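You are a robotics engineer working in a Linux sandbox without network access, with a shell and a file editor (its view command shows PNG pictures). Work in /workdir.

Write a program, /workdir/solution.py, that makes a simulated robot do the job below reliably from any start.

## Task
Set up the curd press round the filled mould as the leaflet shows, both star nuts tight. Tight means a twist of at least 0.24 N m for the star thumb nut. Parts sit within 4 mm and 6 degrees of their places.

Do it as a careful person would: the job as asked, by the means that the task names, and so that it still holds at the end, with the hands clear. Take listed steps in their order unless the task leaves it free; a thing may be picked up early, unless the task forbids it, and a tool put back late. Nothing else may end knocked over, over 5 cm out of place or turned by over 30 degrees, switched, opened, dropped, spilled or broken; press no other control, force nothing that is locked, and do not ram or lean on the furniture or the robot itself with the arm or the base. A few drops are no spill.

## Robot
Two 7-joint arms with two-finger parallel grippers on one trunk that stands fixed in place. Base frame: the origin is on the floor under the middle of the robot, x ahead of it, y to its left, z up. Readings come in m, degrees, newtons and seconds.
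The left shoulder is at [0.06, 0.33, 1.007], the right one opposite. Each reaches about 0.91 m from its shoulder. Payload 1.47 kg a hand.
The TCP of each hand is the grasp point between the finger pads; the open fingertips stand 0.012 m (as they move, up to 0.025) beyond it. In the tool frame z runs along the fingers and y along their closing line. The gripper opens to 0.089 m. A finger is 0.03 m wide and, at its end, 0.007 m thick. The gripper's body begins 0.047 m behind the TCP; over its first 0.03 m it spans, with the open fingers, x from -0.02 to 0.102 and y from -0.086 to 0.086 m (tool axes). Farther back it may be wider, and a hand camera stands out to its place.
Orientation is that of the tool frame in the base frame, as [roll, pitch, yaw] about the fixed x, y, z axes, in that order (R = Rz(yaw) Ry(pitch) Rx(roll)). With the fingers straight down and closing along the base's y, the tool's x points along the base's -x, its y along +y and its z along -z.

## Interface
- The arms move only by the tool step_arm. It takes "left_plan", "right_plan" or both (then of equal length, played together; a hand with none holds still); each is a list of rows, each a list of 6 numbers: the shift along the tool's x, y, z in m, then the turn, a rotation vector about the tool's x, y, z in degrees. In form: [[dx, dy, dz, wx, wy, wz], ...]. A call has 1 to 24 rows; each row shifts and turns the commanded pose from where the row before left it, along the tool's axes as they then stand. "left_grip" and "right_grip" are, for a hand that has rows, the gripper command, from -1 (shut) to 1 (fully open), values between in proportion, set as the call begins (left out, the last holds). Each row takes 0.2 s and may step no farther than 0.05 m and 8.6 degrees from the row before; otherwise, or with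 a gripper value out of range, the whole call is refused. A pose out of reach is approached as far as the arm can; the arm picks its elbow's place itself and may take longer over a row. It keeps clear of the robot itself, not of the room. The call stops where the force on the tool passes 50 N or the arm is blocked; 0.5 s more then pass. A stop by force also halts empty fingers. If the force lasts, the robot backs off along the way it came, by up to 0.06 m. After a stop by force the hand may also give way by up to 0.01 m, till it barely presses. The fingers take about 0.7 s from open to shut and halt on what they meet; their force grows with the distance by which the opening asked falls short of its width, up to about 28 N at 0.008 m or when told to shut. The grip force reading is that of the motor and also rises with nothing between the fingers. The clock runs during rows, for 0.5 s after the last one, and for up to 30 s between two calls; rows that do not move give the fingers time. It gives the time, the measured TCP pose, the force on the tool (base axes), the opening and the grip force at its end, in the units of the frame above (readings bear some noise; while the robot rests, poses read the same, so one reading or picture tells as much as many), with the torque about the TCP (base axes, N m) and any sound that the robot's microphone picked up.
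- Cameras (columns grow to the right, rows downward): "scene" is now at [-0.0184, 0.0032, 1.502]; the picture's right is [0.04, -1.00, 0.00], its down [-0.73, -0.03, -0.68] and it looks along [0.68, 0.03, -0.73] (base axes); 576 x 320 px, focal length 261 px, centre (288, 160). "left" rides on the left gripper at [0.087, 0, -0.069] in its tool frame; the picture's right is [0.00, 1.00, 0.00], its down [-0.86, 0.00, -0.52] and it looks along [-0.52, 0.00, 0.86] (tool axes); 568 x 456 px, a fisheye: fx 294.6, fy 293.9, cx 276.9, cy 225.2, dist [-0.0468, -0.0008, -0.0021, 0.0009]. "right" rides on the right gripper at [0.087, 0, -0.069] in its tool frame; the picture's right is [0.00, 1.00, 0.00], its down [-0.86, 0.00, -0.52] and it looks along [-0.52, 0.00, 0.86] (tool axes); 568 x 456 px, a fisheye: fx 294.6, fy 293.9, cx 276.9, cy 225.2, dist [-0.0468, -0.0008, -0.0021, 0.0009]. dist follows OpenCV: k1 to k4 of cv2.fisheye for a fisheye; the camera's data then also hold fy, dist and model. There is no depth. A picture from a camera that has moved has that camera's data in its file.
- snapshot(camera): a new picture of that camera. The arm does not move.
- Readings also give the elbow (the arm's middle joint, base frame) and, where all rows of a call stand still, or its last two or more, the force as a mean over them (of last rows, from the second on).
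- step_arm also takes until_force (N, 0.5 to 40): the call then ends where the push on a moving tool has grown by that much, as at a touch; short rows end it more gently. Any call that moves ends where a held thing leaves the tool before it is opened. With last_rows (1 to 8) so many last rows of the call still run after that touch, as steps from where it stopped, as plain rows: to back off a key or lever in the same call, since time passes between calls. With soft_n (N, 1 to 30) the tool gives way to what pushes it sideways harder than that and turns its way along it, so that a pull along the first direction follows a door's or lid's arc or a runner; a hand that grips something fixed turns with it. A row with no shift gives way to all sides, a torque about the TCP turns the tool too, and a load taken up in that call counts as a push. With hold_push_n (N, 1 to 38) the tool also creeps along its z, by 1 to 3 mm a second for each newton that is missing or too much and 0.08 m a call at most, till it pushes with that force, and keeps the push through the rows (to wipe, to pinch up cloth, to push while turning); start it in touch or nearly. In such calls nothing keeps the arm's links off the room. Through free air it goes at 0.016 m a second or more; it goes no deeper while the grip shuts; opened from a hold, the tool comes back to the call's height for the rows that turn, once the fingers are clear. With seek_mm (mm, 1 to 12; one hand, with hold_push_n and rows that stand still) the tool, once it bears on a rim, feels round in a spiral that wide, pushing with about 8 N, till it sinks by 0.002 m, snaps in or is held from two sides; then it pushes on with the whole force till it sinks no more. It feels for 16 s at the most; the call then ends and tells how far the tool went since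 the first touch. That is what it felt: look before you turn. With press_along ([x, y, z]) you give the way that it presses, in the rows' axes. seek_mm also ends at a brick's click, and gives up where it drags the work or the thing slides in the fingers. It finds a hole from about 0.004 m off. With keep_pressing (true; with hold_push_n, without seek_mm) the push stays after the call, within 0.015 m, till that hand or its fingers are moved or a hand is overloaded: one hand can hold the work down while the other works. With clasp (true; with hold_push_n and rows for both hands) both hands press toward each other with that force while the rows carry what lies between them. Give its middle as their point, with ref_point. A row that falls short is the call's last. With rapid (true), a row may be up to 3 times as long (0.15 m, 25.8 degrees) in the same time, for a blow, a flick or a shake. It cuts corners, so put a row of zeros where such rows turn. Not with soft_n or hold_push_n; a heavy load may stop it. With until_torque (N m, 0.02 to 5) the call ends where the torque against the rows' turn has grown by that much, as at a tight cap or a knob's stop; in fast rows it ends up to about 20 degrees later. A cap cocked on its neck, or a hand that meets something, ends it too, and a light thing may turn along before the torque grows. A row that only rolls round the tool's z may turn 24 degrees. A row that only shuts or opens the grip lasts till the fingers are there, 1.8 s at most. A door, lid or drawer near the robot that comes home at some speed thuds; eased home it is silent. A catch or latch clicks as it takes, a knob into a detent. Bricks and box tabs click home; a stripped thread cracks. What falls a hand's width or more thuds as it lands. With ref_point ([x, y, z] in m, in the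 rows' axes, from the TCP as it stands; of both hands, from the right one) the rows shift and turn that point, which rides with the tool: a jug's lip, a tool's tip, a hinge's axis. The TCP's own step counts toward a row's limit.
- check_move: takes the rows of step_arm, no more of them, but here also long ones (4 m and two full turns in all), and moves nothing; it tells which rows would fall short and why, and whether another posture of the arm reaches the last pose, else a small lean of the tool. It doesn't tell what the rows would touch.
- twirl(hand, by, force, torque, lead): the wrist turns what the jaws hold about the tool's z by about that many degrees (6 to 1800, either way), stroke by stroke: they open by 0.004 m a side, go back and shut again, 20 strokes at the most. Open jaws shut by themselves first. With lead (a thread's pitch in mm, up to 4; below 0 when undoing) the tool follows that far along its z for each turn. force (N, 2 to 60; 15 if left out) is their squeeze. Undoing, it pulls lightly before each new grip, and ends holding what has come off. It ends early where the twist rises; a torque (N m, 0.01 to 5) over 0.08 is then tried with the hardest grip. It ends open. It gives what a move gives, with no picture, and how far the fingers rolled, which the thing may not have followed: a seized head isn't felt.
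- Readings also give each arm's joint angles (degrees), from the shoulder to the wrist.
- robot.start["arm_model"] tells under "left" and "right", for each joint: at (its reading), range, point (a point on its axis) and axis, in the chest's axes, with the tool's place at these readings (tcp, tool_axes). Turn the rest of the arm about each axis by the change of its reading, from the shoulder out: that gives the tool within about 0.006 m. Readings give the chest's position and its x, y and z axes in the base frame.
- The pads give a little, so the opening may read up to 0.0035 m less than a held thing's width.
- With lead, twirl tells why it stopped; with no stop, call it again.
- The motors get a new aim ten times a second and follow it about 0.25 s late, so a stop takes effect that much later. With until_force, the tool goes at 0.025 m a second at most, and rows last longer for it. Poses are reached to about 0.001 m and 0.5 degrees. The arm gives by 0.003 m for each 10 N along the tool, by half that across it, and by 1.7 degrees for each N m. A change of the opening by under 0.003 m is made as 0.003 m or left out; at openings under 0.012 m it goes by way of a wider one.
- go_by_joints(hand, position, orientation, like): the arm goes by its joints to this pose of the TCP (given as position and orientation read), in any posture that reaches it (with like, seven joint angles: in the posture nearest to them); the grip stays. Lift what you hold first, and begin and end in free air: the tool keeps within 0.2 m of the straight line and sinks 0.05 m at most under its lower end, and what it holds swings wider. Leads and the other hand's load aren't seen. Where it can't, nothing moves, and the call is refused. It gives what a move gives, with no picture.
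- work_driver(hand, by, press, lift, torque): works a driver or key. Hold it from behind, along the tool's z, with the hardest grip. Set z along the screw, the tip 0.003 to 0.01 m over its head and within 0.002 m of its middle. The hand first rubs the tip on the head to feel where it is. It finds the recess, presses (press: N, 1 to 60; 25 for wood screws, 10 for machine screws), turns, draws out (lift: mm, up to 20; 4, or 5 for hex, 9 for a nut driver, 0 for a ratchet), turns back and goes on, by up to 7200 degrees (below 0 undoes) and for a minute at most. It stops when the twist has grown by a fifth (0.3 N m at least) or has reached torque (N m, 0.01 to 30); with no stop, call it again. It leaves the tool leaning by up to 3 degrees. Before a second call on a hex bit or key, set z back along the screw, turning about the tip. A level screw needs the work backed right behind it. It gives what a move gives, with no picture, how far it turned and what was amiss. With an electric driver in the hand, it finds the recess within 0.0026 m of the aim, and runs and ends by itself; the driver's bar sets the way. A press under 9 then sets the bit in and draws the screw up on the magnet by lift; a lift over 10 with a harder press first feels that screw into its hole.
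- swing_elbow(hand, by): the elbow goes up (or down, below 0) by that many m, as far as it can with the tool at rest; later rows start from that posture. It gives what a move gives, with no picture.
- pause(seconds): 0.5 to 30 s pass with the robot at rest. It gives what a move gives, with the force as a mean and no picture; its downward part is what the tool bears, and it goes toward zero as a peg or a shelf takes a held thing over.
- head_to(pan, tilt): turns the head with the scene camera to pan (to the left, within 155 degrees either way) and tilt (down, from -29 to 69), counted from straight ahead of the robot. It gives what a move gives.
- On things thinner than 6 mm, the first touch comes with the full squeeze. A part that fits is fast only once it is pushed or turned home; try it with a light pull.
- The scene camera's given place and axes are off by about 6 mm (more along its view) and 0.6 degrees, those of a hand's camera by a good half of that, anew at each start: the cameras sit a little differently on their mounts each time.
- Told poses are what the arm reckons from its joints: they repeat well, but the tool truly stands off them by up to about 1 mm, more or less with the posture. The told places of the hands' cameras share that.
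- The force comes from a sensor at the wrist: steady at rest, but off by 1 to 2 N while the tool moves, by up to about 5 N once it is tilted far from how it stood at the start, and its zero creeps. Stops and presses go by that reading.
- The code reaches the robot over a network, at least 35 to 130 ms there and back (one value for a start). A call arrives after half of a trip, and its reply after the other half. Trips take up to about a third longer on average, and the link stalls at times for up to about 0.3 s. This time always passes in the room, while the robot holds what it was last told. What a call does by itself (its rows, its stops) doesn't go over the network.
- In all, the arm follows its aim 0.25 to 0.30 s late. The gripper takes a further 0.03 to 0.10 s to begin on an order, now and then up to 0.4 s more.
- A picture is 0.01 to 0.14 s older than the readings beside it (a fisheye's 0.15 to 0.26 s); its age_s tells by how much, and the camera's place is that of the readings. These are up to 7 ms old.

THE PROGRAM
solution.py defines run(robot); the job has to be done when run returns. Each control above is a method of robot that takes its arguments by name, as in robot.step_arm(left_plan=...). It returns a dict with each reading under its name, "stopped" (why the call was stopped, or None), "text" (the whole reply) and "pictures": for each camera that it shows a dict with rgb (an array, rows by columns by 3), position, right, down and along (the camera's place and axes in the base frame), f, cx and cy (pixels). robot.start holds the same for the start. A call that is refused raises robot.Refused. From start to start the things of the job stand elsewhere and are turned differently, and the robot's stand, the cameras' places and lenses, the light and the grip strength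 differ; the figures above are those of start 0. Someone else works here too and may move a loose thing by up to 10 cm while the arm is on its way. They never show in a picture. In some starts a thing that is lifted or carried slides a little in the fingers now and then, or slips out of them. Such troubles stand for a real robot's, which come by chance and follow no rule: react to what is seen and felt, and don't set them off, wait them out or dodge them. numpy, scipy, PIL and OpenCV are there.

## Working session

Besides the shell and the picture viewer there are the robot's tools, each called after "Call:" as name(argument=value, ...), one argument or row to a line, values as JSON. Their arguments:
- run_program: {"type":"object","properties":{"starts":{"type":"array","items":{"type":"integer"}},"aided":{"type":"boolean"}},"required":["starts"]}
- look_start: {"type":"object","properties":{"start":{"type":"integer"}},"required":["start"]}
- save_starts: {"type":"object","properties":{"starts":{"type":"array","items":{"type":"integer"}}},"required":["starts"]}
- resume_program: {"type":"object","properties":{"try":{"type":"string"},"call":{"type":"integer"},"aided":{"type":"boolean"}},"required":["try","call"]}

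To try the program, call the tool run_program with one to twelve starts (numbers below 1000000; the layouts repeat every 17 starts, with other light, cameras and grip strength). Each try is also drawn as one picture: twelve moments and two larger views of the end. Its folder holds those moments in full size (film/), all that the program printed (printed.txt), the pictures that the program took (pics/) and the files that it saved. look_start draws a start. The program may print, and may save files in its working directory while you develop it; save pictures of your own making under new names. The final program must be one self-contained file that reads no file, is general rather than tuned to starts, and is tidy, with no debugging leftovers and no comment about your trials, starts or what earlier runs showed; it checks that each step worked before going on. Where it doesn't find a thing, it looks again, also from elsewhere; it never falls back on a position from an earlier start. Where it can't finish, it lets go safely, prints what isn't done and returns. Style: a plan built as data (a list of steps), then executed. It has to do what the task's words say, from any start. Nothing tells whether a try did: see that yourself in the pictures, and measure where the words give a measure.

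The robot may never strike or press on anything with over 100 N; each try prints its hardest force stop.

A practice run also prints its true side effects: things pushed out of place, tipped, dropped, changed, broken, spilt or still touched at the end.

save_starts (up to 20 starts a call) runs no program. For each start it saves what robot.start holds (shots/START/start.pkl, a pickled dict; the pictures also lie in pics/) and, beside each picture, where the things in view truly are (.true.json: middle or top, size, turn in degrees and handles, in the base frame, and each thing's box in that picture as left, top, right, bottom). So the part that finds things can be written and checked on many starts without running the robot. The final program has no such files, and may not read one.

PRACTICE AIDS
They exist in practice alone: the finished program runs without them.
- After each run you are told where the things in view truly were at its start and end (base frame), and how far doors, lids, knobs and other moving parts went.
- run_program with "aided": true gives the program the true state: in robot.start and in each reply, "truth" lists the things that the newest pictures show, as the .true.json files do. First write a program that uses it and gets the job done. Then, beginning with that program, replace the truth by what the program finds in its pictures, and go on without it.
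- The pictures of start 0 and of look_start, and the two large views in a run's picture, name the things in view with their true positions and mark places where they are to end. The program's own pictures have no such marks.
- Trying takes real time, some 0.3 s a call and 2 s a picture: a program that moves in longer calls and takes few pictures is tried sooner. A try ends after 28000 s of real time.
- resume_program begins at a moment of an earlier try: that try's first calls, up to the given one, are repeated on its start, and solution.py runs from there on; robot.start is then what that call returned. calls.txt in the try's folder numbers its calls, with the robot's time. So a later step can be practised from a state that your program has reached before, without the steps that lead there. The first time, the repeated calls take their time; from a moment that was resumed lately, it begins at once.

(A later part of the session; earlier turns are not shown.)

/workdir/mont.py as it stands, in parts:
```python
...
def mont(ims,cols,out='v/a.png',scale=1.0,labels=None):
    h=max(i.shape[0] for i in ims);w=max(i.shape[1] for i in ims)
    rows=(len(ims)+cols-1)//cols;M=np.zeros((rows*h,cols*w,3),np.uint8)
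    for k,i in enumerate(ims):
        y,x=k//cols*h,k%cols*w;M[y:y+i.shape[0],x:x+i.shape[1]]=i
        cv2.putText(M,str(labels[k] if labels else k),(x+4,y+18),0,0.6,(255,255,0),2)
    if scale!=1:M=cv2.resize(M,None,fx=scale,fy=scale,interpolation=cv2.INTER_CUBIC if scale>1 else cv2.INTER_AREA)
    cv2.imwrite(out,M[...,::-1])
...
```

```bash
cd /workdir && ls runs/027_start213/pics | head -70 && cat mont.py | head -40 && cat src/f_hands.py
```

```text
000_left.json
000_left.png
000_right.json
000_right.png
000_scene.json
000_scene.png
012_left.json
012_left.png
016_left.json
016_left.png
019_left.json
019_left.png
023_left.json
023_left.png
029_right.json
029_right.png
033_right.json
033_right.png
036_right.json
036_right.png
040_right.json
040_right.png
047_left.json
047_left.png
052_left.json
052_left.png
056_left.json
056_left.png
062_left.json
062_left.png
073_left.json
073_left.png
079_left.json
079_left.png
089_left.json
089_left.png
096_left.json
096_left.png
1057_right.json
1057_right.png
1063_right.json
1063_right.png
1068_right.json
1068_right.png
1082_right.json
1082_right.png
1086_right.json
1086_right.png
108_left.json
108_left.png
1090_right.json
1090_right.png
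1109_right.json
1109_right.png
1113_right.json
1113_right.png
1118_right.json
1118_right.png
115_left.json
115_left.png
139_left.json
139_left.png
143_left.json
143_left.png
146_left.json
146_left.png
149_left.json
149_left.png
155_right.json
155_right.png
import pickle,cv2,numpy as np,sys
def mont(ims,cols,out='v/a.png',scale=1.0,labels=None):
    h=max(i.shape[0] for i in ims);w=max(i.shape[1] for i in ims)
    rows=(len(ims)+cols-1)//cols;M=np.zeros((rows*h,cols*w,3),np.uint8)
    for k,i in enumerate(ims):
        y,x=k//cols*h,k%cols*w;M[y:y+i.shape[0],x:x+i.shape[1]]=i
        cv2.putText(M,str(labels[k] if labels else k),(x+4,y+18),0,0.6,(255,255,0),2)
    if scale!=1:M=cv2.resize(M,None,fx=scale,fy=scale,interpolation=cv2.INTER_CUBIC if scale>1 else cv2.INTER_AREA)
    cv2.imwrite(out,M[...,::-1])
if __name__=='__main__':
    S=pickle.load(open(sys.argv[1]+'/shots.pkl','rb'))
    idx=eval(sys.argv[2]);idx=list(idx)
    mont([S[i][2]['rgb'] for i in idx],int(sys.argv[3]),sys.argv[4] if len(sys.argv)>4 else 'v/a.png',float(sys.argv[5]) if len(sys.argv)>5 else 1,[f'{i} {S[i][0]}' for i in idx])
# ---------------------------------------------------------------- moving the hands

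ROWS_PER_CALL = 24
FASTEST_PACE, CARRYING_PACE, FEELING_PACE = 0.04, 0.025, 0.0025
USUAL_BOARD_SHADE = np.float32([0.16, 0.26, 5])


class Hand(Arm):
    """An arm with its gripper and camera. aim is the pose commanded, tool the pose measured; a pace is in m a row."""

    def __init__(self, robot, side, scene):
        super().__init__(side, scene)
        self.robot, self.grasp, self.squeezing = robot, None, False
        self.mount, self.board_shade = pose(), USUAL_BOARD_SHADE
        self.rest = tool_at([0.38, 0.52 * self.outward, 1.09, 0, 0, 0])
        self.read(robot.start)
        self.aim = self.tool

    @property
    def obstacles(self):
        return self.scene.besides(self.grasp and self.grasp.part)

    @property
    def miss(self):
        return norm((self.tool - self.aim)[:3, 3])

    def read(self, reply):
        axes = Rotation.from_euler("xyz", reply[f"{self.side}_orientation"], degrees=True).as_matrix()
        self.tool, self.opening = pose(reply[f"{self.side}_position"], axes), reply[f"{self.side}_opening"]
        self.force, self.torque = np.array(reply[f"{self.side}_force"]), np.array(reply[f"{self.side}_wrist_torque"])
        joints, line = reply[f"{self.side}_joint angles"], self.limb(self.tool)[0] - self.shoulder
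        swivel = angle_between(np.cross(line, reply[f"{self.side}_elbow"] - self.shoulder), np.cross(line, UP))
        self.awry = swivel > 40 or joints[5] < 5 or max(abs(joints[0]), abs(joints[4])) > 130
        if self.grasp:
            self.grasp.part.pose = self.tool @ inverse(self.grasp.tool)

    def check_hold(self):
        if self.grasp and self.opening < 0.4 * self.grasp.width:
            part, self.grasp = self.grasp.part, None
            part.pose = self.scene.resting(part)
            raise Trouble(f"the {part.kind} slipped out of the fingers")

    def wait(self, seconds):
        self.read(self.robot.pause(seconds=seconds))
        self.check_hold()

    def play(self, tools, opening=None, **options):
        """Leads the tool through the poses, one a row; gives the reason if it was stopped on the way."""
        if opening is not None:
            self.squeezing = opening == 0
            options[f"{self.side}_grip"] = float(np.clip(2 * opening / FULL_OPENING - 1, -1, 1))
        for first in range(0, len(tools), ROWS_PER_CALL):
            poses = np.concatenate([[self.aim], tools[first:first + ROWS_PER_CALL]])
            steps = inverse(poses[:-1]) @ poses[1:]
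            options[f"{self.side}_plan"] = np.c_[steps[:, :3, 3], turn_of(steps)].round(6).tolist()
            reply = self.robot.step_arm(**options)
            self.read(reply)
            self.aim = self.tool if reply["stopped"] else poses[-1]
            if reply["stopped"] and "left the tool" in reply["stopped"]:
                self.wait(1)
            self.check_hold()
            if reply["stopped"]:
                return reply["stopped"]
        return None

    def slide(self, station, pace, **options):
        """Goes straight to a station, making up for a small drift; gives the reason if it did not get there."""
        for _ in range(2):
            start = self.station(self.aim)
            rows = max(norm(station[:3] - start[:3]) / pace, np.abs(station[3:] - start[3:]).sum() / min(8, 300 * pace))
            stop = self.play(tool_at(np.linspace(start, station, int(rows) + 2)[1:]), **options)
            if self.miss > 0.0035:
                self.wait(1)
            if stop or self.miss <= 0.0035:
                return stop
            far, self.aim = self.miss > 0.015, self.tool
            if far:
                break
        return "the arm fell short"

    def rise(self, height, pace=0.006, **options):
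        return self.slide(self.station(shifted(self.aim, UP * height)), pace, **options)

    def sink(self, depth, force):
        """Goes down gently till the push has grown by the force; tells whether it has."""
        return bool(self.rise(-depth, FEELING_PACE, until_force=force))

    def seek(self):
        """Feels round for the seat on whose rim the held part bears, and presses it in."""
        self.play([self.aim] * 3, hold_push_n=4, seek_mm=5, press_along=(-UP @ self.aim[:3, :3]).round(4).tolist())
        self.aim = self.tool

    def travel(self, goal):
        """Goes to a tool pose by a way that keeps clear of everything."""
        routes = (self.route(self.aim, goal, self.obstacles, self.grasp, self.opening, seed) for seed in range(4))
        legs = next(filter(None, routes), None)
        if not legs:
            raise Trouble(f"the {self.side} hand found no clear way")
        for station, gap in legs:
            stop = self.slide(station, np.clip(1.2 * gap, 0.008, CARRYING_PACE if self.grasp else FASTEST_PACE))
            if stop:
                raise Trouble(f"the {self.side} hand was stopped: {stop}")

    def settle(self, goal):
        """Brings the measured pose to a goal close by."""
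        for share in (1, 0.7, 0.7, 0.7):
            shift, spin = (goal - self.tool)[:3, 3], turn_of(goal @ inverse(self.tool))
            if norm(shift[:2]) < 0.0004 and abs(shift[2]) < 0.0015 and norm(spin) < 0.4:
                break
            self.slide(self.station(nudged(self.aim, share * np.r_[shift, spin], self.aim[:3, 3])), 0.008)
        self.aim = pose(self.tool[:3, 3], self.aim[:3, :3])

    def set_fingers(self, opening):
        """Opens or shuts the fingers; gives the change of the force on the tool."""
        before = self.force
        self.play([self.aim], opening)
        return self.force - before

    def look(self):
        self.wait(0.5)
        view = View(self.robot.snapshot(camera=self.side)["pictures"][self.side], self.tool, self.opening, self.mount)
        points = self.scene.bare_board()
        self.board_shade = view.balance(points[view.sees(points, self.scene.parts[1:])], self.board_shade)
        return view

    def unfold(self):
        """Takes the arm from any posture into its resting one with the elbow up."""
        self.rise(max(1.04 - self.aim[2, 3], 0), 0.02)
        station = station_of(self.tool)
        self.play(tool_at(np.linspace(station, [min(station[0], 0.4), station[1], 1.1, *station[3:]], 12)[1:]))
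        swing = -self.outward * bearing(self.rest[:3, 3] - self.shoulder)
        self.read(self.robot.go_by_joints(hand=self.side, position=self.rest[:3, 3].tolist(), orientation=[180, 0, 0],
                                          like=[swing, 0, 0, 100, 0, 80, swing]))
        self.aim = self.tool

    def park(self):
        if norm(self.tool[:3, 3] - self.rest[:3, 3]) > 0.01:
            self.travel(self.rest)

    def retire(self):
        """Takes the arm to its resting place and posture, straight up and back if no other way is found."""
        with contextlib.suppress(Trouble):
            self.park()
        self.unfold()
```

```bash
cd /workdir && python - <<'E'
import cv2,glob
from mont import mont
n=['019_left','047_left','052_left','062_left','073_left','079_left','089_left','096_left','108_left','115_left','139_left','149_left']
mont([cv2.imread(f'runs/027_start213/pics/{k}.png')[...,::-1] for k in n],4,'v/a.png',0.7,n)
E
```

```text
(no output)
```

View /workdir/v/a.png

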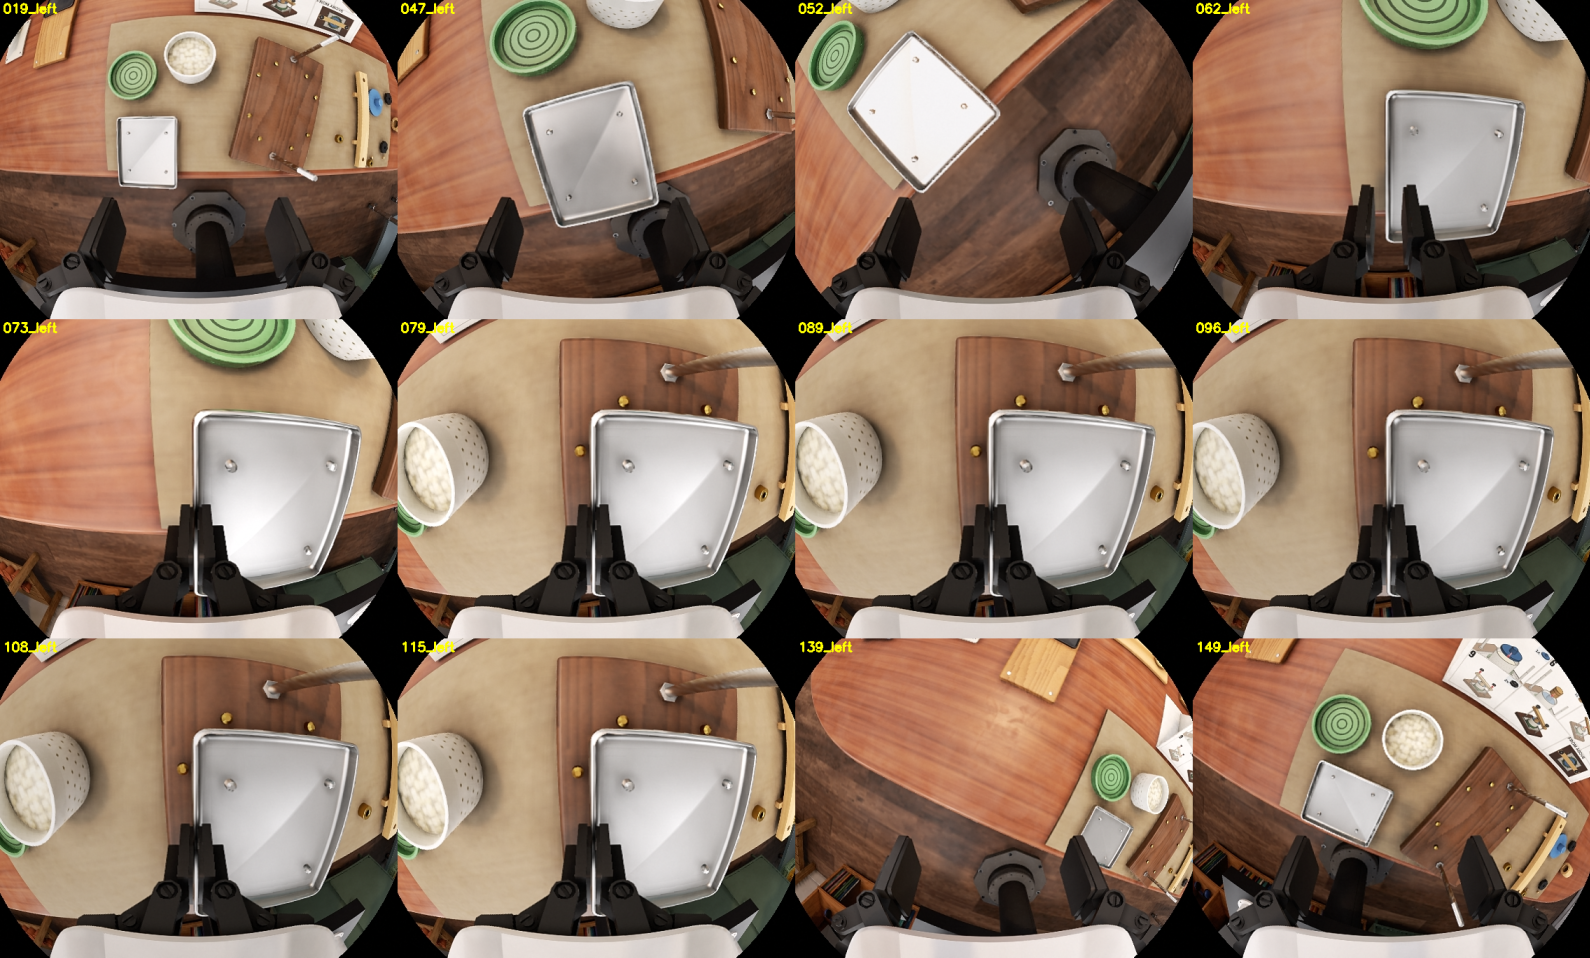

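```bash
cd /workdir && ls runs/027_start213/pics | grep png | sort -n | tr '\n' ' ' | head -c 1500; echo; sed -n 154,300p runs/027_start213/calls.txt | tr '\n' ';'
```

```text
000_left.png 000_right.png 000_scene.png 012_left.png 016_left.png 019_left.png 023_left.png 029_right.png 033_right.png 036_right.png 040_right.png 047_left.png 052_left.png 056_left.png 062_left.png 073_left.png 079_left.png 089_left.png 096_left.png 108_left.png 115_left.png 139_left.png 143_left.png 146_left.png 149_left.png 155_right.png 158_right.png 163_right.png 167_right.png 173_left.png 177_left.png 182_left.png 190_right.png 200_right.png 206_right.png 220_right.png 224_right.png 231_left.png 237_left.png 243_left.png 250_left.png 259_left.png 275_left.png 278_left.png 281_left.png 284_left.png 289_right.png 292_right.png 296_right.png 299_right.png 304_right.png 309_right.png 314_right.png 320_right.png 340_right.png 344_right.png 347_right.png 350_right.png 355_left.png 358_left.png 361_left.png 364_left.png 369_left.png 373_left.png 377_left.png 385_right.png 391_right.png 395_right.png 405_right.png 410_right.png 415_right.png 419_right.png 424_right.png 434_left.png 440_left.png 444_left.png 456_left.png 460_left.png 466_right.png 471_right.png 475_right.png 482_right.png 491_right.png 503_right.png 507_right.png 510_right.png 513_right.png 518_left.png 521_left.png 524_left.png 527_left.png 534_right.png 540_right.png 546_right.png 552_right.png 561_right.png 567_right.png 575_right.png 579_right.png 584_right.png 590_right.png 596_right.png 603_right.png 612_right.png 618_right.png 632_right.png 636_right.png 640_right.png 644_right.png 648_right.png 653_rig
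154 261.9 s step_arm;155 264.7 s step_arm;156 266.9 s step_arm;157 271.9 s step_arm;158 273.7 s step_arm;159 274.8 s pause;160 274.8 s snapshot;161 276.2 s step_arm;162 277.1 s step_arm;163 277.9 s step_arm;164 278.7 s step_arm;165 283.1 s step_arm;166 284.3 s step_arm;167 286.6 s step_arm;168 287.7 s pause;169 287.7 s snapshot;170 299.0 s step_arm;171 301.1 s step_arm;172 303.1 s step_arm;173 304.2 s pause;174 304.2 s snapshot;175 307.1 s step_arm;176 307.9 s step_arm;177 308.7 s step_arm;178 309.5 s step_arm;179 312.3 s step_arm;180 313.5 s step_arm;181 314.5 s step_arm;182 316.3 s step_arm;183 317.9 s step_arm;184 319.0 s step_arm;185 320.6 s step_arm;186 321.7 s pause;187 321.9 s snapshot;188 322.8 s step_arm;189 324.2 s step_arm;190 325.3 s pause;191 325.5 s snapshot;192 329.2 s step_arm;193 330.0 s step_arm;194 333.9 s step_arm;195 334.8 s step_arm;196 335.9 s pause;197 335.9 s snapshot;198 337.6 s step_arm;199 338.5 s step_arm;200 340.0 s step_arm;201 341.0 s step_arm;202 342.0 s pause;203 342.1 s snapshot;204 343.0 s step_arm;205 344.0 s step_arm;206 345.7 s step_arm;207 346.7 s step_arm;208 347.8 s pause;209 347.8 s snapshot;210 354.8 s step_arm;211 355.9 s step_arm;212 357.3 s step_arm;213 358.3 s step_arm;214 359.3 s pause;215 359.4 s snapshot;216 360.3 s step_arm;217 361.1 s step_arm;218 361.9 s step_arm;219 362.7 s step_arm;220 367.1 s step_arm;221 368.1 s step_arm;222 370.5 s step_arm;223 371.5 s pause;224 371.6 s snapshot;225 376.6 s step_arm;226 379.0 s step_arm;227 380.1 s step_arm;228 381.7 s pause;229 382.7 s step_arm;230 383.7 s step_arm;231 388.5 s step_arm;232 390.1 s step_arm;233 392.9 s step_arm;234 393.9 s go_by_joints;235 395.5 s step_arm;236 397.3 s step_arm;237 398.3 s pause;238 398.4 s snapshot;239 400.0 s step_arm;240 401.1 s pause;241 401.1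 s snapshot;242 402.8 s step_arm;243 403.9 s pause;244 403.9 s snapshot;245 406.0 s step_arm;246 407.0 s pause;247 407.1 s snapshot;248 411.2 s step_arm;249 412.0 s step_arm;250 413.8 s step_arm;251 414.9 s pause;252 414.9 s snapshot;253 416.6 s step_arm;254 417.6 s pause;255 417.8 s snapshot;256 419.6 s step_arm;257 420.7 s pause;258 420.7 s snapshot;259 422.2 s step_arm;260 423.2 s pause;261 423.3 s snapshot;262 432.1 s step_arm;263 434.6 s step_arm;264 435.5 s step_arm;265 436.6 s pause;266 436.6 s snapshot;267 437.5 s step_arm;268 439.5 s step_arm;269 440.5 s step_arm;270 441.5 s pause;271 441.6 s snapshot;272 442.4 s step_arm;273 445.5 s step_arm;274 446.5 s pause;275 446.6 s snapshot;276 454.5 s step_arm;277 455.5 s step_arm;278 457.8 s step_arm;279 460.2 s step_arm;280 461.2 s pause;281 461.3 s snapshot;282 462.4 s step_arm;283 463.2 s step_arm;284 464.0 s step_arm;285 464.8 s step_arm;286 469.2 s step_arm;287 470.2 s step_arm;288 471.8 s step_arm;289 473.4 s pause;290 474.4 s step_arm;291 476.2 s step_arm;292 477.2 s step_arm;293 481.2 s step_arm;294 482.0 s step_arm;295 484.8 s step_arm;296 485.8 s go_by_joints;297 487.2 s step_arm;298 489.8 s step_arm;299 490.9 s pause;300 490.9 s snapshot;
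```

```bash
cd /workdir && python - <<'E'
import cv2,glob
from mont import mont
n=['040_right','167_right','182_left','190_right','200_right','206_right','220_right','224_right','284_left','299_right','350_right','364_left']
mont([cv2.imread(f'runs/027_start213/pics/{k}.png')[...,::-1] for k in n],4,'v/a.png',0.7,n)
E
```

```text
(no output)
```

View /workdir/v/a.png

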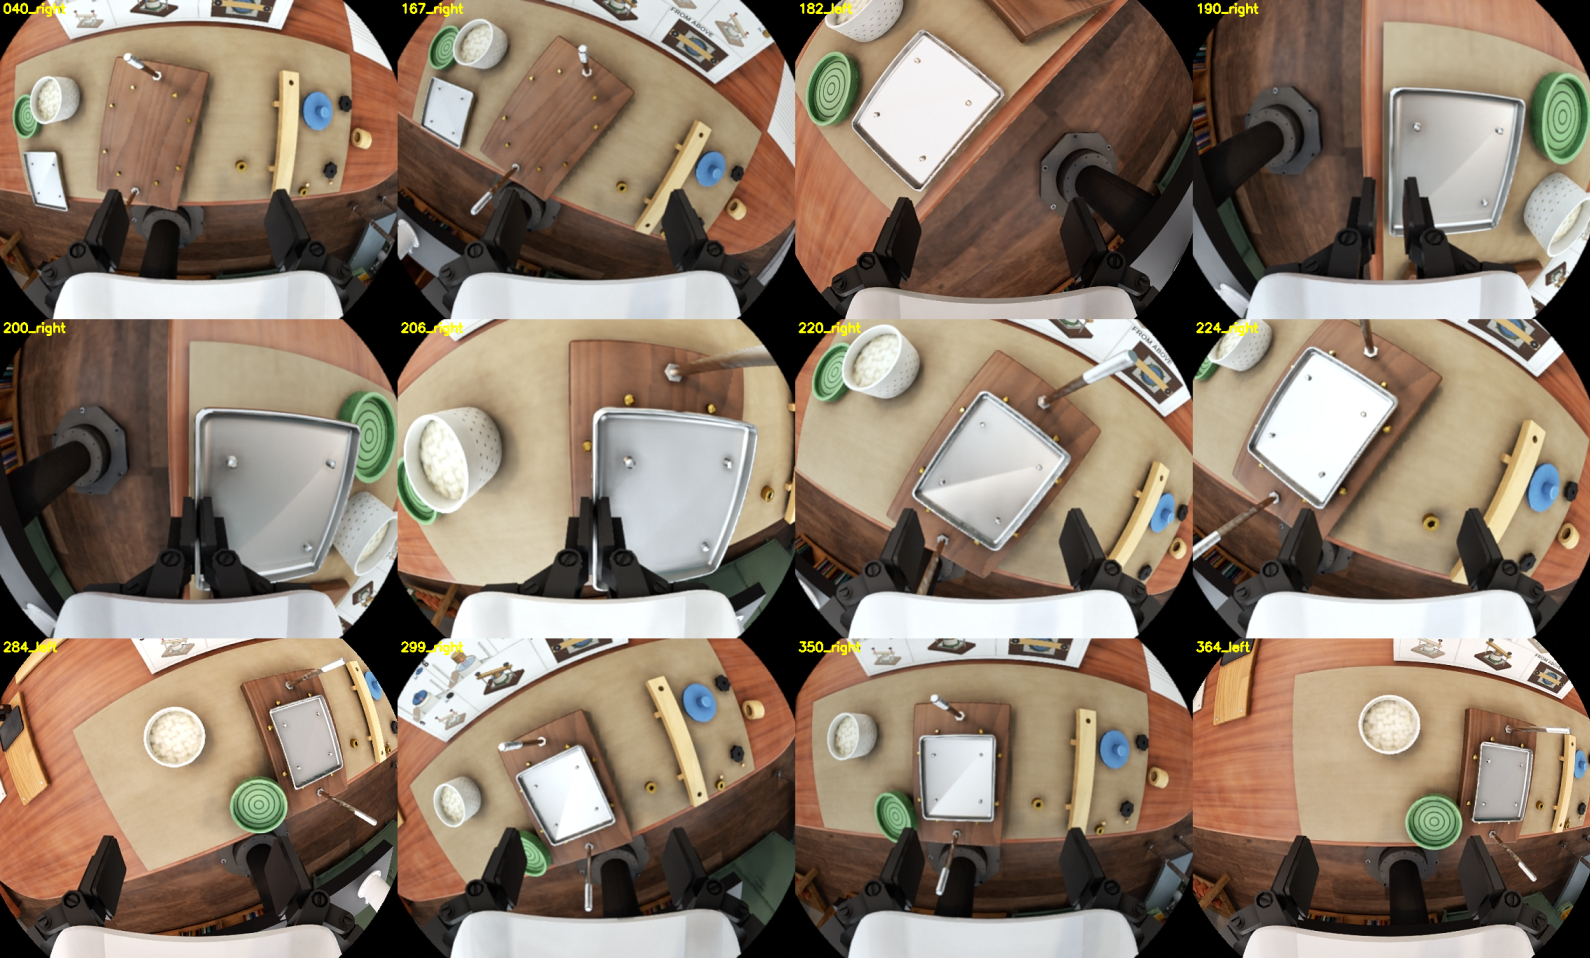

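```bash
cd /workdir && python - <<'E'
import cv2,glob
from mont import mont
n=['231_left','237_left','243_left','250_left','259_left','275_left','278_left','281_left']
mont([cv2.imread(f'runs/027_start213/pics/{k}.png')[...,::-1] for k in n],4,'v/a.png',0.7,n)
E
cat src/e_planning.py
```

```text
# ---------------------------------------------------------------- reach, clearance, grasps and routes

SHOULDERS = {"left": np.array([0.06, 0.33, 1.007]), "right": np.array([0.06, -0.33, 1.007])}
UPPER_ARM, FOREARM = 0.2977, 0.3513
LONGEST_STRETCH, WIDEST_TWIST, LEAST_BEND = 0.635, 158, 17
EASY_GAP, ROUTE_GAP = 0.009, 0.02
MARGIN = 0.003
LIFT, SAFE_X = 0.045, 0.6
FILLED = ("mould",)
METRES_PER_UNIT = np.array([1, 1, 1, 0.003, 0.004, 0.004])


@dataclass(frozen=True)
class Hold:
    """A way to hold a part: its width there, the play left on opening and the sites (x, y, heading) on it.

    lows are heights of the fingers' lowest point over the part's underside. Sites and lows are listed
    best first. A tilted pad touches the part at pad from its middle.
    """
    width: float
    play: float
    lows: tuple
    best_tilt: float
    sites: tuple = ((0, 0, 0),)
    tilts: range = range(-30, 71, 10)
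    pad: float = -0.008

    def tool(self, site, low, tilt):
        """The tool's pose in the part's frame."""
        touch = np.array([self.pad * np.clip(tilt / 25, -1, 1), 0, finger_reach(self.width) - 0.0035])
        height = low + 0.0035 + (0.0115 + touch[0] * np.sign(tilt)) * abs(np.sin(np.radians(tilt)))
        return tool_at([*site[:2], height, site[2], tilt, 0]) @ pose(-touch)


HOLDS = {
    "tray": [Hold(0.0028, 0.014, (0.0055,), 0, tuple((x, 0.0583, heading) for x in (0, 0.02, -0.02) for heading in (0, 180)))],
    "stand": [Hold(0.0081, 0.012, (0.0095, 0.013), 0, ((0, 0.0468, 0), (0, 0.0468, 180)))],
    "mould": [Hold(0.085, 0.004, (0.04,), 10)],
    "follower": [Hold(0.022, 0.012, (0.013, 0.018, 0.022), 10)],
    "block": [Hold(0.0415, 0.012, (0.016, 0.022), 10)],
    # Below the least tilt, the bar's hole would be out of the camera's sight.
    "bar": [Hold(0.032, 0.012, (0.0025,), 20, ((x, 0, 0),), range(least, 61, 5))
            for x, least in ((0, 0), (0.012, -15), (-0.012, 15), (0.025, -15), (-0.025, 30))],
    "collar": [Hold(0.018, 0.012, (0.002, 0.005), 20),
               Hold(0.018, 0.012, (-0.011,), 0, tilts=range(55, 76, 5), pad=0.006),
               Hold(0.018, 0.012, (-0.015,), -10, tilts=range(55, 76, 5), pad=0.009)],
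    "nut": [Hold(0.036, 0.012, (0.004, 0.008), 20)],
}


@dataclass
class Grasp:
    """The tool's pose in a part's frame, the opening that frees the part, and how far it falls when freed."""
    part: Part
    tool: np.ndarray
    width: float
    opening: float
    fall: float

    @property
    def balls(self):
        """The hand with the part in it, as balls in the tool frame."""
        points = carry(inverse(self.tool), np.vstack([self.part.shape.rims[::2], self.part.shape.core[::3]]))
        return np.vstack([hand_balls(self.width), np.c_[points, np.zeros(len(points))]])


def grasps_on(part):
    """All grasps on a part, each with a cost for how much less sure it is than the best."""
    frame = part.shape.flip if part.overturned else pose()
    for hold in HOLDS[part.kind]:
        for site, low, tilt in itertools.product(hold.sites, hold.lows, hold.tilts):
            cost = ((tilt - hold.best_tilt) / 35) ** 2 + 0.6 * hold.lows.index(low) + 25 * abs(site[0])
            yield cost, Grasp(part, frame @ hold.tool(site, low, tilt), hold.width, hold.width + hold.play, max(0.002 - low, 0))


def equivalents(shape, frame):
    """The poses in which a shape fills the same room as in the given one."""
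    yaws = np.array([0, 180]) if shape.period == 180 else bearing(frame[2, :3]) + np.arange(0, 360, 10)
    frames = frame @ upright((0, 0, 0), yaws)
    return np.vstack([frames, frames @ shape.flip]) if shape.reversible else frames


class Arm:
    """What one arm can reach, and how it gets there without touching anything."""

    def __init__(self, side, scene):
        self.side, self.scene, self.shoulder = side, scene, SHOULDERS[side]
        self.outward = np.sign(self.shoulder[1])

    def limb(self, tools):
        """The wrist's place and the forearm's direction at each tool pose, with the elbow up."""
        behind, axis = carry(tools, (0, 0, -0.2466)), tools[..., :3, 2]
        forearm = behind - self.shoulder
        for _ in range(2):
            wrist = behind - 0.076 * across(forearm, axis)
            line, stretch = wrist - self.shoulder, norm(wrist - self.shoulder, axis=-1, keepdims=True)
            droop = 0.2225 + np.arccos(np.clip((stretch ** 2 + FOREARM ** 2 - UPPER_ARM ** 2) / (2 * stretch * FOREARM), -1, 1))
            forearm = np.cos(droop) * line / stretch + np.sin(droop) * across(-UP, line / stretch)
        return wrist, forearm

    def stretch(self, tools):
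        return norm(self.limb(tools)[0] - self.shoulder, axis=-1)

    def wrist_angles(self, tools):
        """The size of the forearm's roll, the wrist's bend (below 0 if folded over) and the size of the hand's roll."""
        (wrist, forearm), axis = self.limb(tools), tools[..., :3, 2]
        side = np.sign(((tools[..., :3, 3] - wrist) * across(forearm, axis)).sum(-1))
        return (angle_between(across(axis, forearm), across(self.shoulder - wrist, forearm)),
                side * angle_between(axis, forearm), angle_between(across(forearm, axis), tools[..., :3, 0]))

    def twist(self, tools):
        return wrap(bearing(tools[..., :3, 0]) - bearing(tools[..., :3, 3] - self.shoulder))

    def station(self, tool):
        """The tool's station, with the heading counted so that the wrist need not pass its stop."""
        station = station_of(tool)
        station[3] = bearing(tool[:3, 3] - self.shoulder) + self.twist(tool)
        return station

    def reaches(self, tools, allowance=0.0):
        """Which tool poses are in reach without the wrist folding over; the allowance widens the limits."""
        (forearm_roll, bend, hand_roll), give = self.wrist_angles(tools), 700 * allowance
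        within = self.stretch(tools) < LONGEST_STRETCH + allowance
        within &= (forearm_roll < 145 + give) & (bend > LEAST_BEND + forearm_roll / 12 - give)
        within &= np.maximum(np.abs(self.twist(tools)), hand_roll) < WIDEST_TWIST + give
        within &= (tools[..., 1, 3] * self.outward > -0.27 - allowance) & (tools[..., 0, 3] > 0.33)
        return within & (tools[..., 2, 2] < -0.2)

    def clearance(self, tools, balls, obstacles):
        """The least gap, at each tool pose, between the balls with the forearm and the obstacles with the room."""
        wrist, forearm = self.limb(tools)
        forearm = wrist[..., None, :] - forearm[..., None, :] * np.array([[0], [0.07], [0.14]])
        centres = np.concatenate([carry(tools, balls[:, :3]), forearm], -2)
        radii = np.r_[balls[:, 3], 0.055, 0.055, 0.055]
        gaps = np.minimum(centres[..., 2] - TABLE_TOP, self.scene.back + 0.02 - centres[..., 0])
        for part in obstacles:
            local, shape = carry(inverse(part.pose), centres), part.shape
            near = np.hypot(local[..., 0], local[..., 1]) < shape.radius + radii + 0.04
            near &= local[..., 2] < shape.height + radii + 0.04
            gaps[near] = np.minimum(gaps[near], shape.distance(local[near]))
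        return np.minimum((gaps - radii).min(-1), 0.04)

    def descent_costs(self, tools, height, grasp, obstacles, margin=MARGIN):
        """The cost of going straight down from a height to each tool pose and working the fingers there."""
        rises = np.r_[0, 0.008, np.linspace(0.018, height, 2 + int(height / 0.03))]
        paths = shifted(tools[:, None], np.outer(rises, UP))
        costs, able = np.full(len(tools), np.inf), self.reaches(paths, -margin).all(1)
        gaps = self.clearance(paths[able], hand_balls(grasp.opening), obstacles)
        shut = self.clearance(tools[able], finger_balls(grasp.width), obstacles)
        tightness = np.maximum(EASY_GAP - gaps[:, 1:].min(1), 0) / 0.004
        strain = np.maximum(self.stretch(paths[able, -1]) - 0.61, 0) / 0.03 + (self.twist(tools[able]) / 130) ** 2
        costs[able] = np.where(np.minimum(gaps.min(1), shut) > margin / 2, tightness ** 2 + strain, np.inf)
        return costs

    def taking_costs(self, tools, grasp, obstacles, margin):
        """The cost of taking a part at each tool pose; the hand must not meet the part on its way down."""
        costs, balls = self.descent_costs(tools, LIFT, grasp, obstacles, margin), hand_balls(grasp.opening)
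        able = np.isfinite(costs)
        centres = carry(shifted(tools[able, None], np.outer([0, 0.008, 0.016, 0.025], UP)), balls[:, :3])
        gaps = (grasp.part.distance(centres) - balls[:, 3]).min((1, 2))
        costs[able] += np.where(gaps > 0.001, (station_of(tools[able])[:, 5] / 20) ** 2, np.inf)
        return costs

    def viewpoints(self, part):
        """Tool poses from which to see a part closely, each the best addition to those before it."""
        distances = 0.145 + 0.8 * part.shape.bound + np.array([0, 0.04, 0.09])
        glances = np.array([-33, 0, 33]) * (1 - 4 * part.shape.bound)
        grid = itertools.product(distances, range(-60, 61, 30), (5, 20, 35, 50), glances, (0, 0.7 * glances[2]))
        distance, swerve, tilt, aside, ahead = np.transpose(list(grid))
        tools = tool_at(np.c_[np.zeros((len(tilt), 3)), bearing(part.middle - self.shoulder) + swerve, tilt, 0 * tilt])
        looks = Rotation.from_euler("xy", np.c_[aside, ahead - CAMERA_DIP], degrees=True).apply(UP)
        rays = np.einsum("nij,nj->ni", tools[:, :3, :3], looks)
        eyes = part.middle - rays * distance[:, None]
        tools = shifted(tools, eyes - carry(tools, CAMERA_PLACE))
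        able = self.reaches(tools, -0.005) & (self.wrist_angles(tools)[0] < 70)
        able[able] = self.clearance(tools[able], hand_balls(FULL_OPENING), self.scene.parts) > ROUTE_GAP + 0.005
        awkwardness = np.abs(swerve) / 150 + ((tilt - 20) / 50) ** 2 + np.hypot(aside, ahead) / 300
        worth = np.abs(rays @ part.pose[:3, 2]) - 7 * distance - awkwardness
        worth[~able] = -np.inf
        points = carry(part.pose, part.shape.points[::4])
        for i in np.flatnonzero(able):
            hidden = [other.hides(points, eyes[i]) for other in screens(part, eyes[i], self.scene.parts[1:])]
            worth[i] -= 2 * np.any(hidden, 0).mean()
        novelty = np.zeros(len(worth))
        while np.isfinite(worth.max()):
            best = (worth + novelty).argmax()
            yield tools[best]
            apart = angle_between(rays, rays[best])
            novelty = np.minimum(novelty if novelty.any() else 1.3, apart / 30)
            worth[apart < 10] = -np.inf

    def route(self, start, goal, obstacles, grasp=None, opening=FULL_OPENING, seed=0):
        """Legs from one tool pose to another, each as the station where it ends and its least gap; none if there is no way.

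        An empty hand travels high. A part is carried low and well inside the table's edge, and level if it is filled.
        """
        ends, balls = np.array([self.station(start), self.station(goal)]), grasp.balls if grasp else hand_balls(opening)
        end_gaps = self.clearance(tool_at(ends), balls, obstacles)
        allowance = max(0.003, self.stretch(tool_at(ends)).max() - LONGEST_STRETCH + 0.001)

        def gaps(stations):
            tools, away = tool_at(stations), norm((stations[:, None] - ends) * METRES_PER_UNIT, axis=2)
            needed = np.minimum((0.8 * end_gaps - 0.0005 + 0.2 * np.maximum(away - 0.03, 0)).min(1), ROUTE_GAP)
            gap = self.clearance(tools, balls, obstacles)
            return np.where((gap >= needed) & self.reaches(tools, allowance), gap, -np.inf)

        chance = np.random.default_rng(seed)
        escapes = [(0, up) for up in (0.025, 0.05, 0.08, 0.12, 0.16, 0.2)]
        escapes += itertools.product((-0.06, -0.13), (0.01, 0.05, 0.11))
        nodes = (ends[:, None] + np.array(escapes) @ np.eye(6)[[0, 2]]).reshape(-1, 6)
        shares = chance.uniform(-0.2, 1.2, (300, 2)).clip(0, 1)[:, [0, 0, 0, 1, 1, 1]]
        strays = chance.normal((-0.03, 0, 0.05, 0, 0, 0), (0.06, 0.06, 0.07, 20, 0, 0), (300, 6))
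        strays *= chance.uniform(0.2, 1.5, (300, 1))
        strays += ends[0] + shares * (ends[1] - ends[0])
        if not grasp or grasp.part.kind not in FILLED:
            strays[::2, 4] *= chance.uniform(-0.3, 1, 150).clip(0)
        if grasp:
            strays[::3, 2] = ends[:, 2].min() + chance.uniform(0, 0.02, 100)
        nodes = np.vstack([nodes, strays])
        nodes = np.vstack([ends, nodes[np.isfinite(gaps(nodes)) & (nodes[:, 2] < 1.12)][:140]])
        steps = (nodes[:, None] - nodes) * METRES_PER_UNIT
        if grasp:
            risk = (np.maximum(nodes[:, 2] - ends[:, 2].min(), 0) + np.maximum(SAFE_X - nodes[:, 0], 0)) / 0.04
        else:
            risk = 2 * np.clip((0.89 - nodes[:, 2]) / 0.08, 0, 1)
        costs, risks = 0.04 + norm(steps, axis=2) + np.abs(steps[..., 4]), (risk[:, None] + risk) * norm(steps[..., :2], axis=2)
        checked = {}
        for care in np.repeat((1, 0.3, 0), (150, 100, 450)):
            before = dijkstra(costs + care * risks, indices=1, return_predecessors=True)[1]
            if before[0] < 0:
                break
            legs = [(0, before[0])]
            while legs[-1][1] != 1:
                legs.append((legs[-1][1], before[legs[-1][1]]))
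            for a, b in set(legs) - set(checked):
                checked[a, b] = gaps(np.linspace(nodes[a], nodes[b], 3 + int(norm(steps[a, b]) / 0.01))).min()
                if np.isinf(checked[a, b]):
                    costs[a, b] = costs[b, a] = np.inf
            if all(np.isfinite(checked[leg]) for leg in legs):
                return [(nodes[b], checked[a, b]) for a, b in legs]
        return []


@dataclass
class Transfer:
    """An arm, its grasp, and the tool's poses where it takes the part and where it lets go."""
    arm: Arm
    grasp: Grasp
    take: np.ndarray
    leave: np.ndarray


def plan_transfer(arms, part, goal, hover, obstacles, margin=MARGIN):
    """The easiest way to bring a part to a goal, coming down on it from a height; None if there is none."""
    options, starts, goals = [], equivalents(part.shape, part.pose), equivalents(part.shape, goal)
    for arm, (cost, grasp) in itertools.product(arms, grasps_on(part)):
        takes, leaves = starts @ grasp.tool, shifted(goals @ grasp.tool, UP * grasp.fall)
        taking = arm.taking_costs(takes, grasp, obstacles, margin)
        if np.isfinite(taking).any():
            leaving = arm.descent_costs(leaves, hover - grasp.fall, grasp, obstacles)
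            costs = cost + taking[:, None] + leaving + np.abs(arm.twist(takes)[:, None] - arm.twist(leaves)) / 400
            i, j = np.unravel_index(costs.argmin(), costs.shape)
            if np.isfinite(costs[i, j]):
                chosen = replace(grasp, tool=inverse(part.pose) @ takes[i])
                options.append((costs[i, j], Transfer(arm, chosen, takes[i], leaves[j])))
    for _, transfer in sorted(options, key=lambda option: option[0])[:8]:
        ends = shifted(transfer.take, UP * LIFT), shifted(transfer.leave, UP * (hover - transfer.grasp.fall))
        if transfer.arm.route(*ends, obstacles, transfer.grasp):
            return transfer
    return None
```

View /workdir/v/a.png

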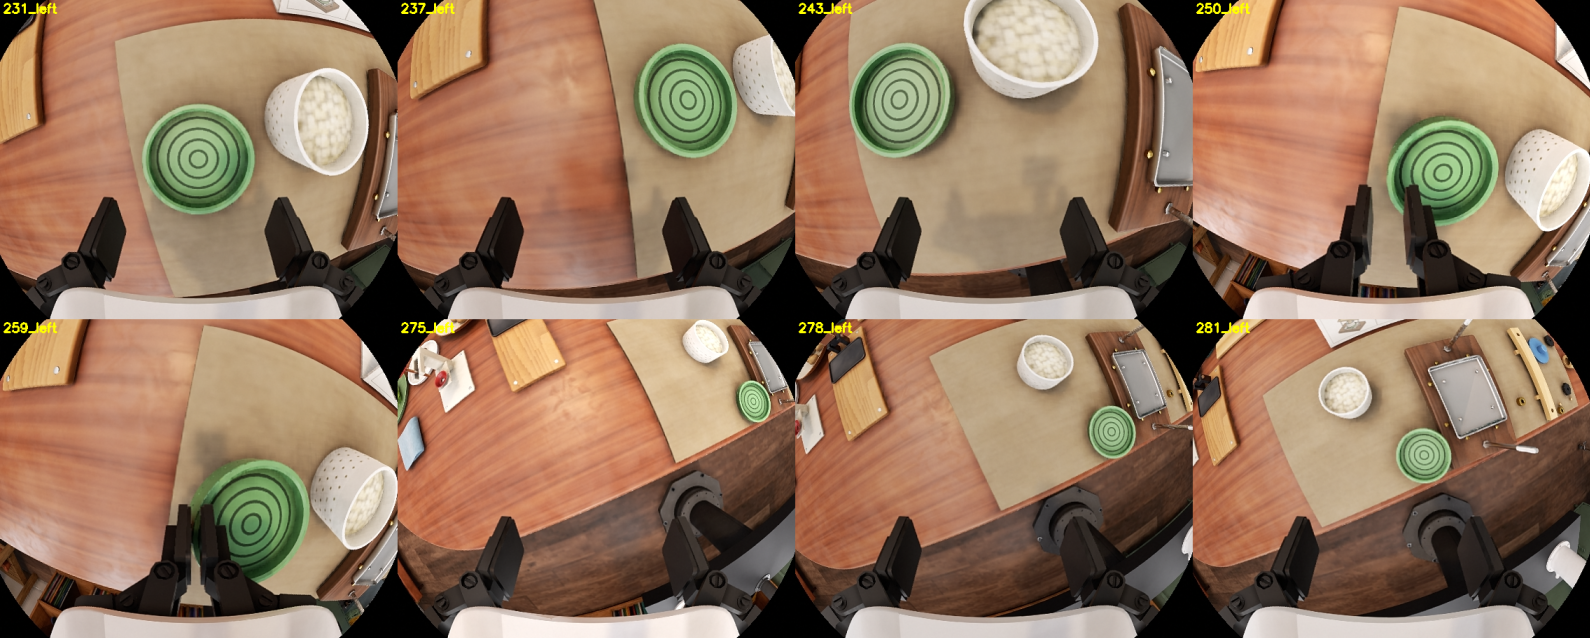

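```bash
cd /workdir && cat > solution.py <<'E'
import numpy as np
from PIL import Image
def run(robot):
    s=robot.start
    print(s.get("text","")[:900])
    r=robot.snapshot(camera="left")
    r2=robot.snapshot(camera="scene")
    for t in r2.get("truth",[]):
        if any(k in str(t.get("name")) for k in ("press base","stand")): print(t)
E
```

```text
(no output)
```

Call:
resume_program(
  try="027_start213",
  call=226,
  aided=true,
)

```text
start 213: the program ran to its end; ended at 379 s after 2 calls; force stops 0; side effects: cp stand is still touched; picture: runs/028_start213/film.png
truly, at the start (base frame, m): press base middle [0.67, -0.081, 0.854], turned -14.0 degrees; whey tray middle [0.575, 0.183, 0.769], turned -1.0 degrees; draining stand middle [0.728, 0.21, 0.772], turned 5.0 degrees; cheese mould middle [0.75, 0.098, 0.793], turned -90.0 degrees; follower disc middle [0.72, -0.405, 0.778], turned -90.0 degrees; pressure block middle [0.671, -0.554, 0.771], turned 172.0 degrees; cross bar middle [0.665, -0.328, 0.782], turned 0.0 degrees; brass collar middle [0.61, -0.247, 0.768], turned -105.0 degrees; brass collar middle [0.55, -0.392, 0.768], turned 2.0 degrees; star thumb nut middle [0.597, -0.456, 0.77], turned 117.0 degrees; star thumb nut middle [0.744, -0.481, 0.77], turned -152.0 degrees
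truly, at the end (base frame, m): press base middle [0.662, -0.108, 0.854], turned -3.0 degrees; whey tray middle [0.662, -0.108, 0.797], turned 179.0 degrees; draining stand middle [0.624, -0.009, 0.836], turned -71.0 degrees; cheese mould middle [0.75, 0.098, 0.793], turned -90.0 degrees; follower disc middle [0.72, -0.405, 0.778], turned -90.0 degrees; pressure block middle [0.671, -0.554, 0.771], turned 172.0 degrees; cross bar middle [0.665, -0.328, 0.782], turned 0.0 degrees; brass collar middle [0.61, -0.247, 0.768], turned -105.0 degrees; brass collar middle [0.55, -0.392, 0.768], turned 2.0 degrees; star thumb nut middle [0.597, -0.456, 0.77], turned 117.0 degrees; star thumb nut middle [0.744, -0.481, 0.77], turned -152.0 degrees; dairy board middle [0.7, -0.12, 0.761], turned -90.0 degrees; curd press leaflet middle [0.975, -0.12, 0.883], turned -90.0 degrees
truly, parts that move: cherry stoner plunger slides from 0 (shut) to 34 (open) mm: -0 at the start, -0 to -0 on the way, -0 at the end; nutcracker lever turns from -95 (shut) to 0 (open) degrees: -95 at the start, -95 to -95 on the way, -95 at the end
time: 379.0
left_position: [0.669, 0.0142, 0.8664]
left_orientation: [-179.8, -9.9, -30.3]
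left_force: [0.4, 2.7, 0.6]
left_wrist_torque: [-0.05, 0.15, -0.15]
left_opening: 0.0061
left_grasp_force: 20.6
left_joint angles: [10.7, 43.3, 23.7, 77.5, -19.7, 53.0, 7.6]
left_elbow: [0.2881, 0.265, 1.1872]
right_position: [0.3821, -0.5201, 1.0918]
right_orientation: [-179.9, 0.2, 0.1]
right_force: [-0.2, -0.1, 0.1]
right_wrist_torque: [0.02, -0.05, -0.01]
right_opening: 0.0889
right_grasp_force: 0.0
right_joint angles: [-19.4, -20.2, -9.0, 116.4, -3.1, 83.8, -27.6]
right_elbow: [0.0081, -0.3201, 1.3001]
left joints allow a turn about the tool's z of: [200.0, -190.0]
chest position: [0.0001, 0.0001, 1.007]
chest axes: [[1.0, -0.0001, 0.0], [0.0001, 1.0, -0.0001], [0.0, 0.0001, 1.0]]
head pan, tilt: [-2.6, 48.2]
{'name': 'press base', 'centre': [0.662, -0.108, 0.854], 'size': [0.25, 0.16, 0.186], 'yaw': -3.0, 'tilt': 0, 'foot_top_z': [0.761, 0.947]}
{'name': 'draining stand', 'centre': [0.624, -0.009, 0.836], 'size': [0.099, 0.099, 0.022], 'yaw': -71.0, 'tilt': 45, 'foot_top_z': [0.785, 0.888]}
```

Call:
resume_program(
  try="027_start213",
  call=227,
  aided=true,
)

```text
start 213: the program ran to its end; ended at 380 s after 2 calls; force stops 0; side effects: none; picture: runs/029_start213/film.png
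truly, at the start (base frame, m): press base middle [0.67, -0.081, 0.854], turned -14.0 degrees; whey tray middle [0.575, 0.183, 0.769], turned -1.0 degrees; draining stand middle [0.728, 0.21, 0.772], turned 5.0 degrees; cheese mould middle [0.75, 0.098, 0.793], turned -90.0 degrees; follower disc middle [0.72, -0.405, 0.778], turned -90.0 degrees; pressure block middle [0.671, -0.554, 0.771], turned 172.0 degrees; cross bar middle [0.665, -0.328, 0.782], turned 0.0 degrees; brass collar middle [0.61, -0.247, 0.768], turned -105.0 degrees; brass collar middle [0.55, -0.392, 0.768], turned 2.0 degrees; star thumb nut middle [0.597, -0.456, 0.77], turned 117.0 degrees; star thumb nut middle [0.744, -0.481, 0.77], turned -152.0 degrees
truly, at the end (base frame, m): press base middle [0.662, -0.108, 0.854], turned -3.0 degrees; whey tray middle [0.662, -0.108, 0.797], turned 179.0 degrees; draining stand middle [0.59, 0.02, 0.786], turned -70.0 degrees; cheese mould middle [0.75, 0.098, 0.793], turned -90.0 degrees; follower disc middle [0.72, -0.405, 0.778], turned -90.0 degrees; pressure block middle [0.671, -0.554, 0.771], turned 172.0 degrees; cross bar middle [0.665, -0.328, 0.782], turned 0.0 degrees; brass collar middle [0.61, -0.247, 0.768], turned -105.0 degrees; brass collar middle [0.55, -0.392, 0.768], turned 2.0 degrees; star thumb nut middle [0.597, -0.456, 0.77], turned 117.0 degrees; star thumb nut middle [0.744, -0.481, 0.77], turned -152.0 degrees; dairy board middle [0.7, -0.12, 0.761], turned -90.0 degrees; curd press leaflet middle [0.975, -0.12, 0.883], turned -90.0 degrees
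time: 380.1
left_position: [0.6811, -0.0333, 0.862]
left_orientation: [-180.0, -8.5, -13.2]
left_force: [0.5, 0.2, -0.4]
left_wrist_torque: [-0.04, 0.07, -0.01]
left_opening: 0.0
left_grasp_force: 17.5
left_joint angles: [21.2, 52.9, 18.1, 59.4, -19.3, 62.1, 26.2]
left_elbow: [0.3001, 0.219, 1.1442]
right_position: [0.3821, -0.5201, 1.0917]
right_orientation: [-179.9, 0.2, 0.1]
right_force: [-0.2, 0.0, 0.0]
right_wrist_torque: [0.0, -0.05, 0.0]
right_opening: 0.0889
right_grasp_force: 0.0
right_joint angles: [-19.4, -20.2, -9.0, 116.4, -3.2, 83.8, -27.6]
right_elbow: [0.0081, -0.3201, 1.3001]
left joints allow a turn about the tool's z of: [210.0, -160.0]
chest position: [0.0001, 0.0001, 1.007]
chest axes: [[1.0, 0.0001, 0.0], [-0.0001, 1.0, 0.0], [0.0, 0.0, 1.0]]
head pan, tilt: [-2.6, 48.2]
stopped in row 3 (left hand): the held thing left the tool; the commanded pose is now the measur
{'name': 'press base', 'centre': [0.662, -0.108, 0.854], 'size': [0.25, 0.16, 0.186], 'yaw': -3.0, 'tilt': 0, 'foot_top_z': [0.761, 0.947]}
{'name': 'draining stand', 'centre': [0.59, 0.02, 0.786], 'size': [0.099, 0.099, 0.022], 'yaw': -70.0, 'tilt': 18, 'foot_top_z': [0.756, 0.817]}
```

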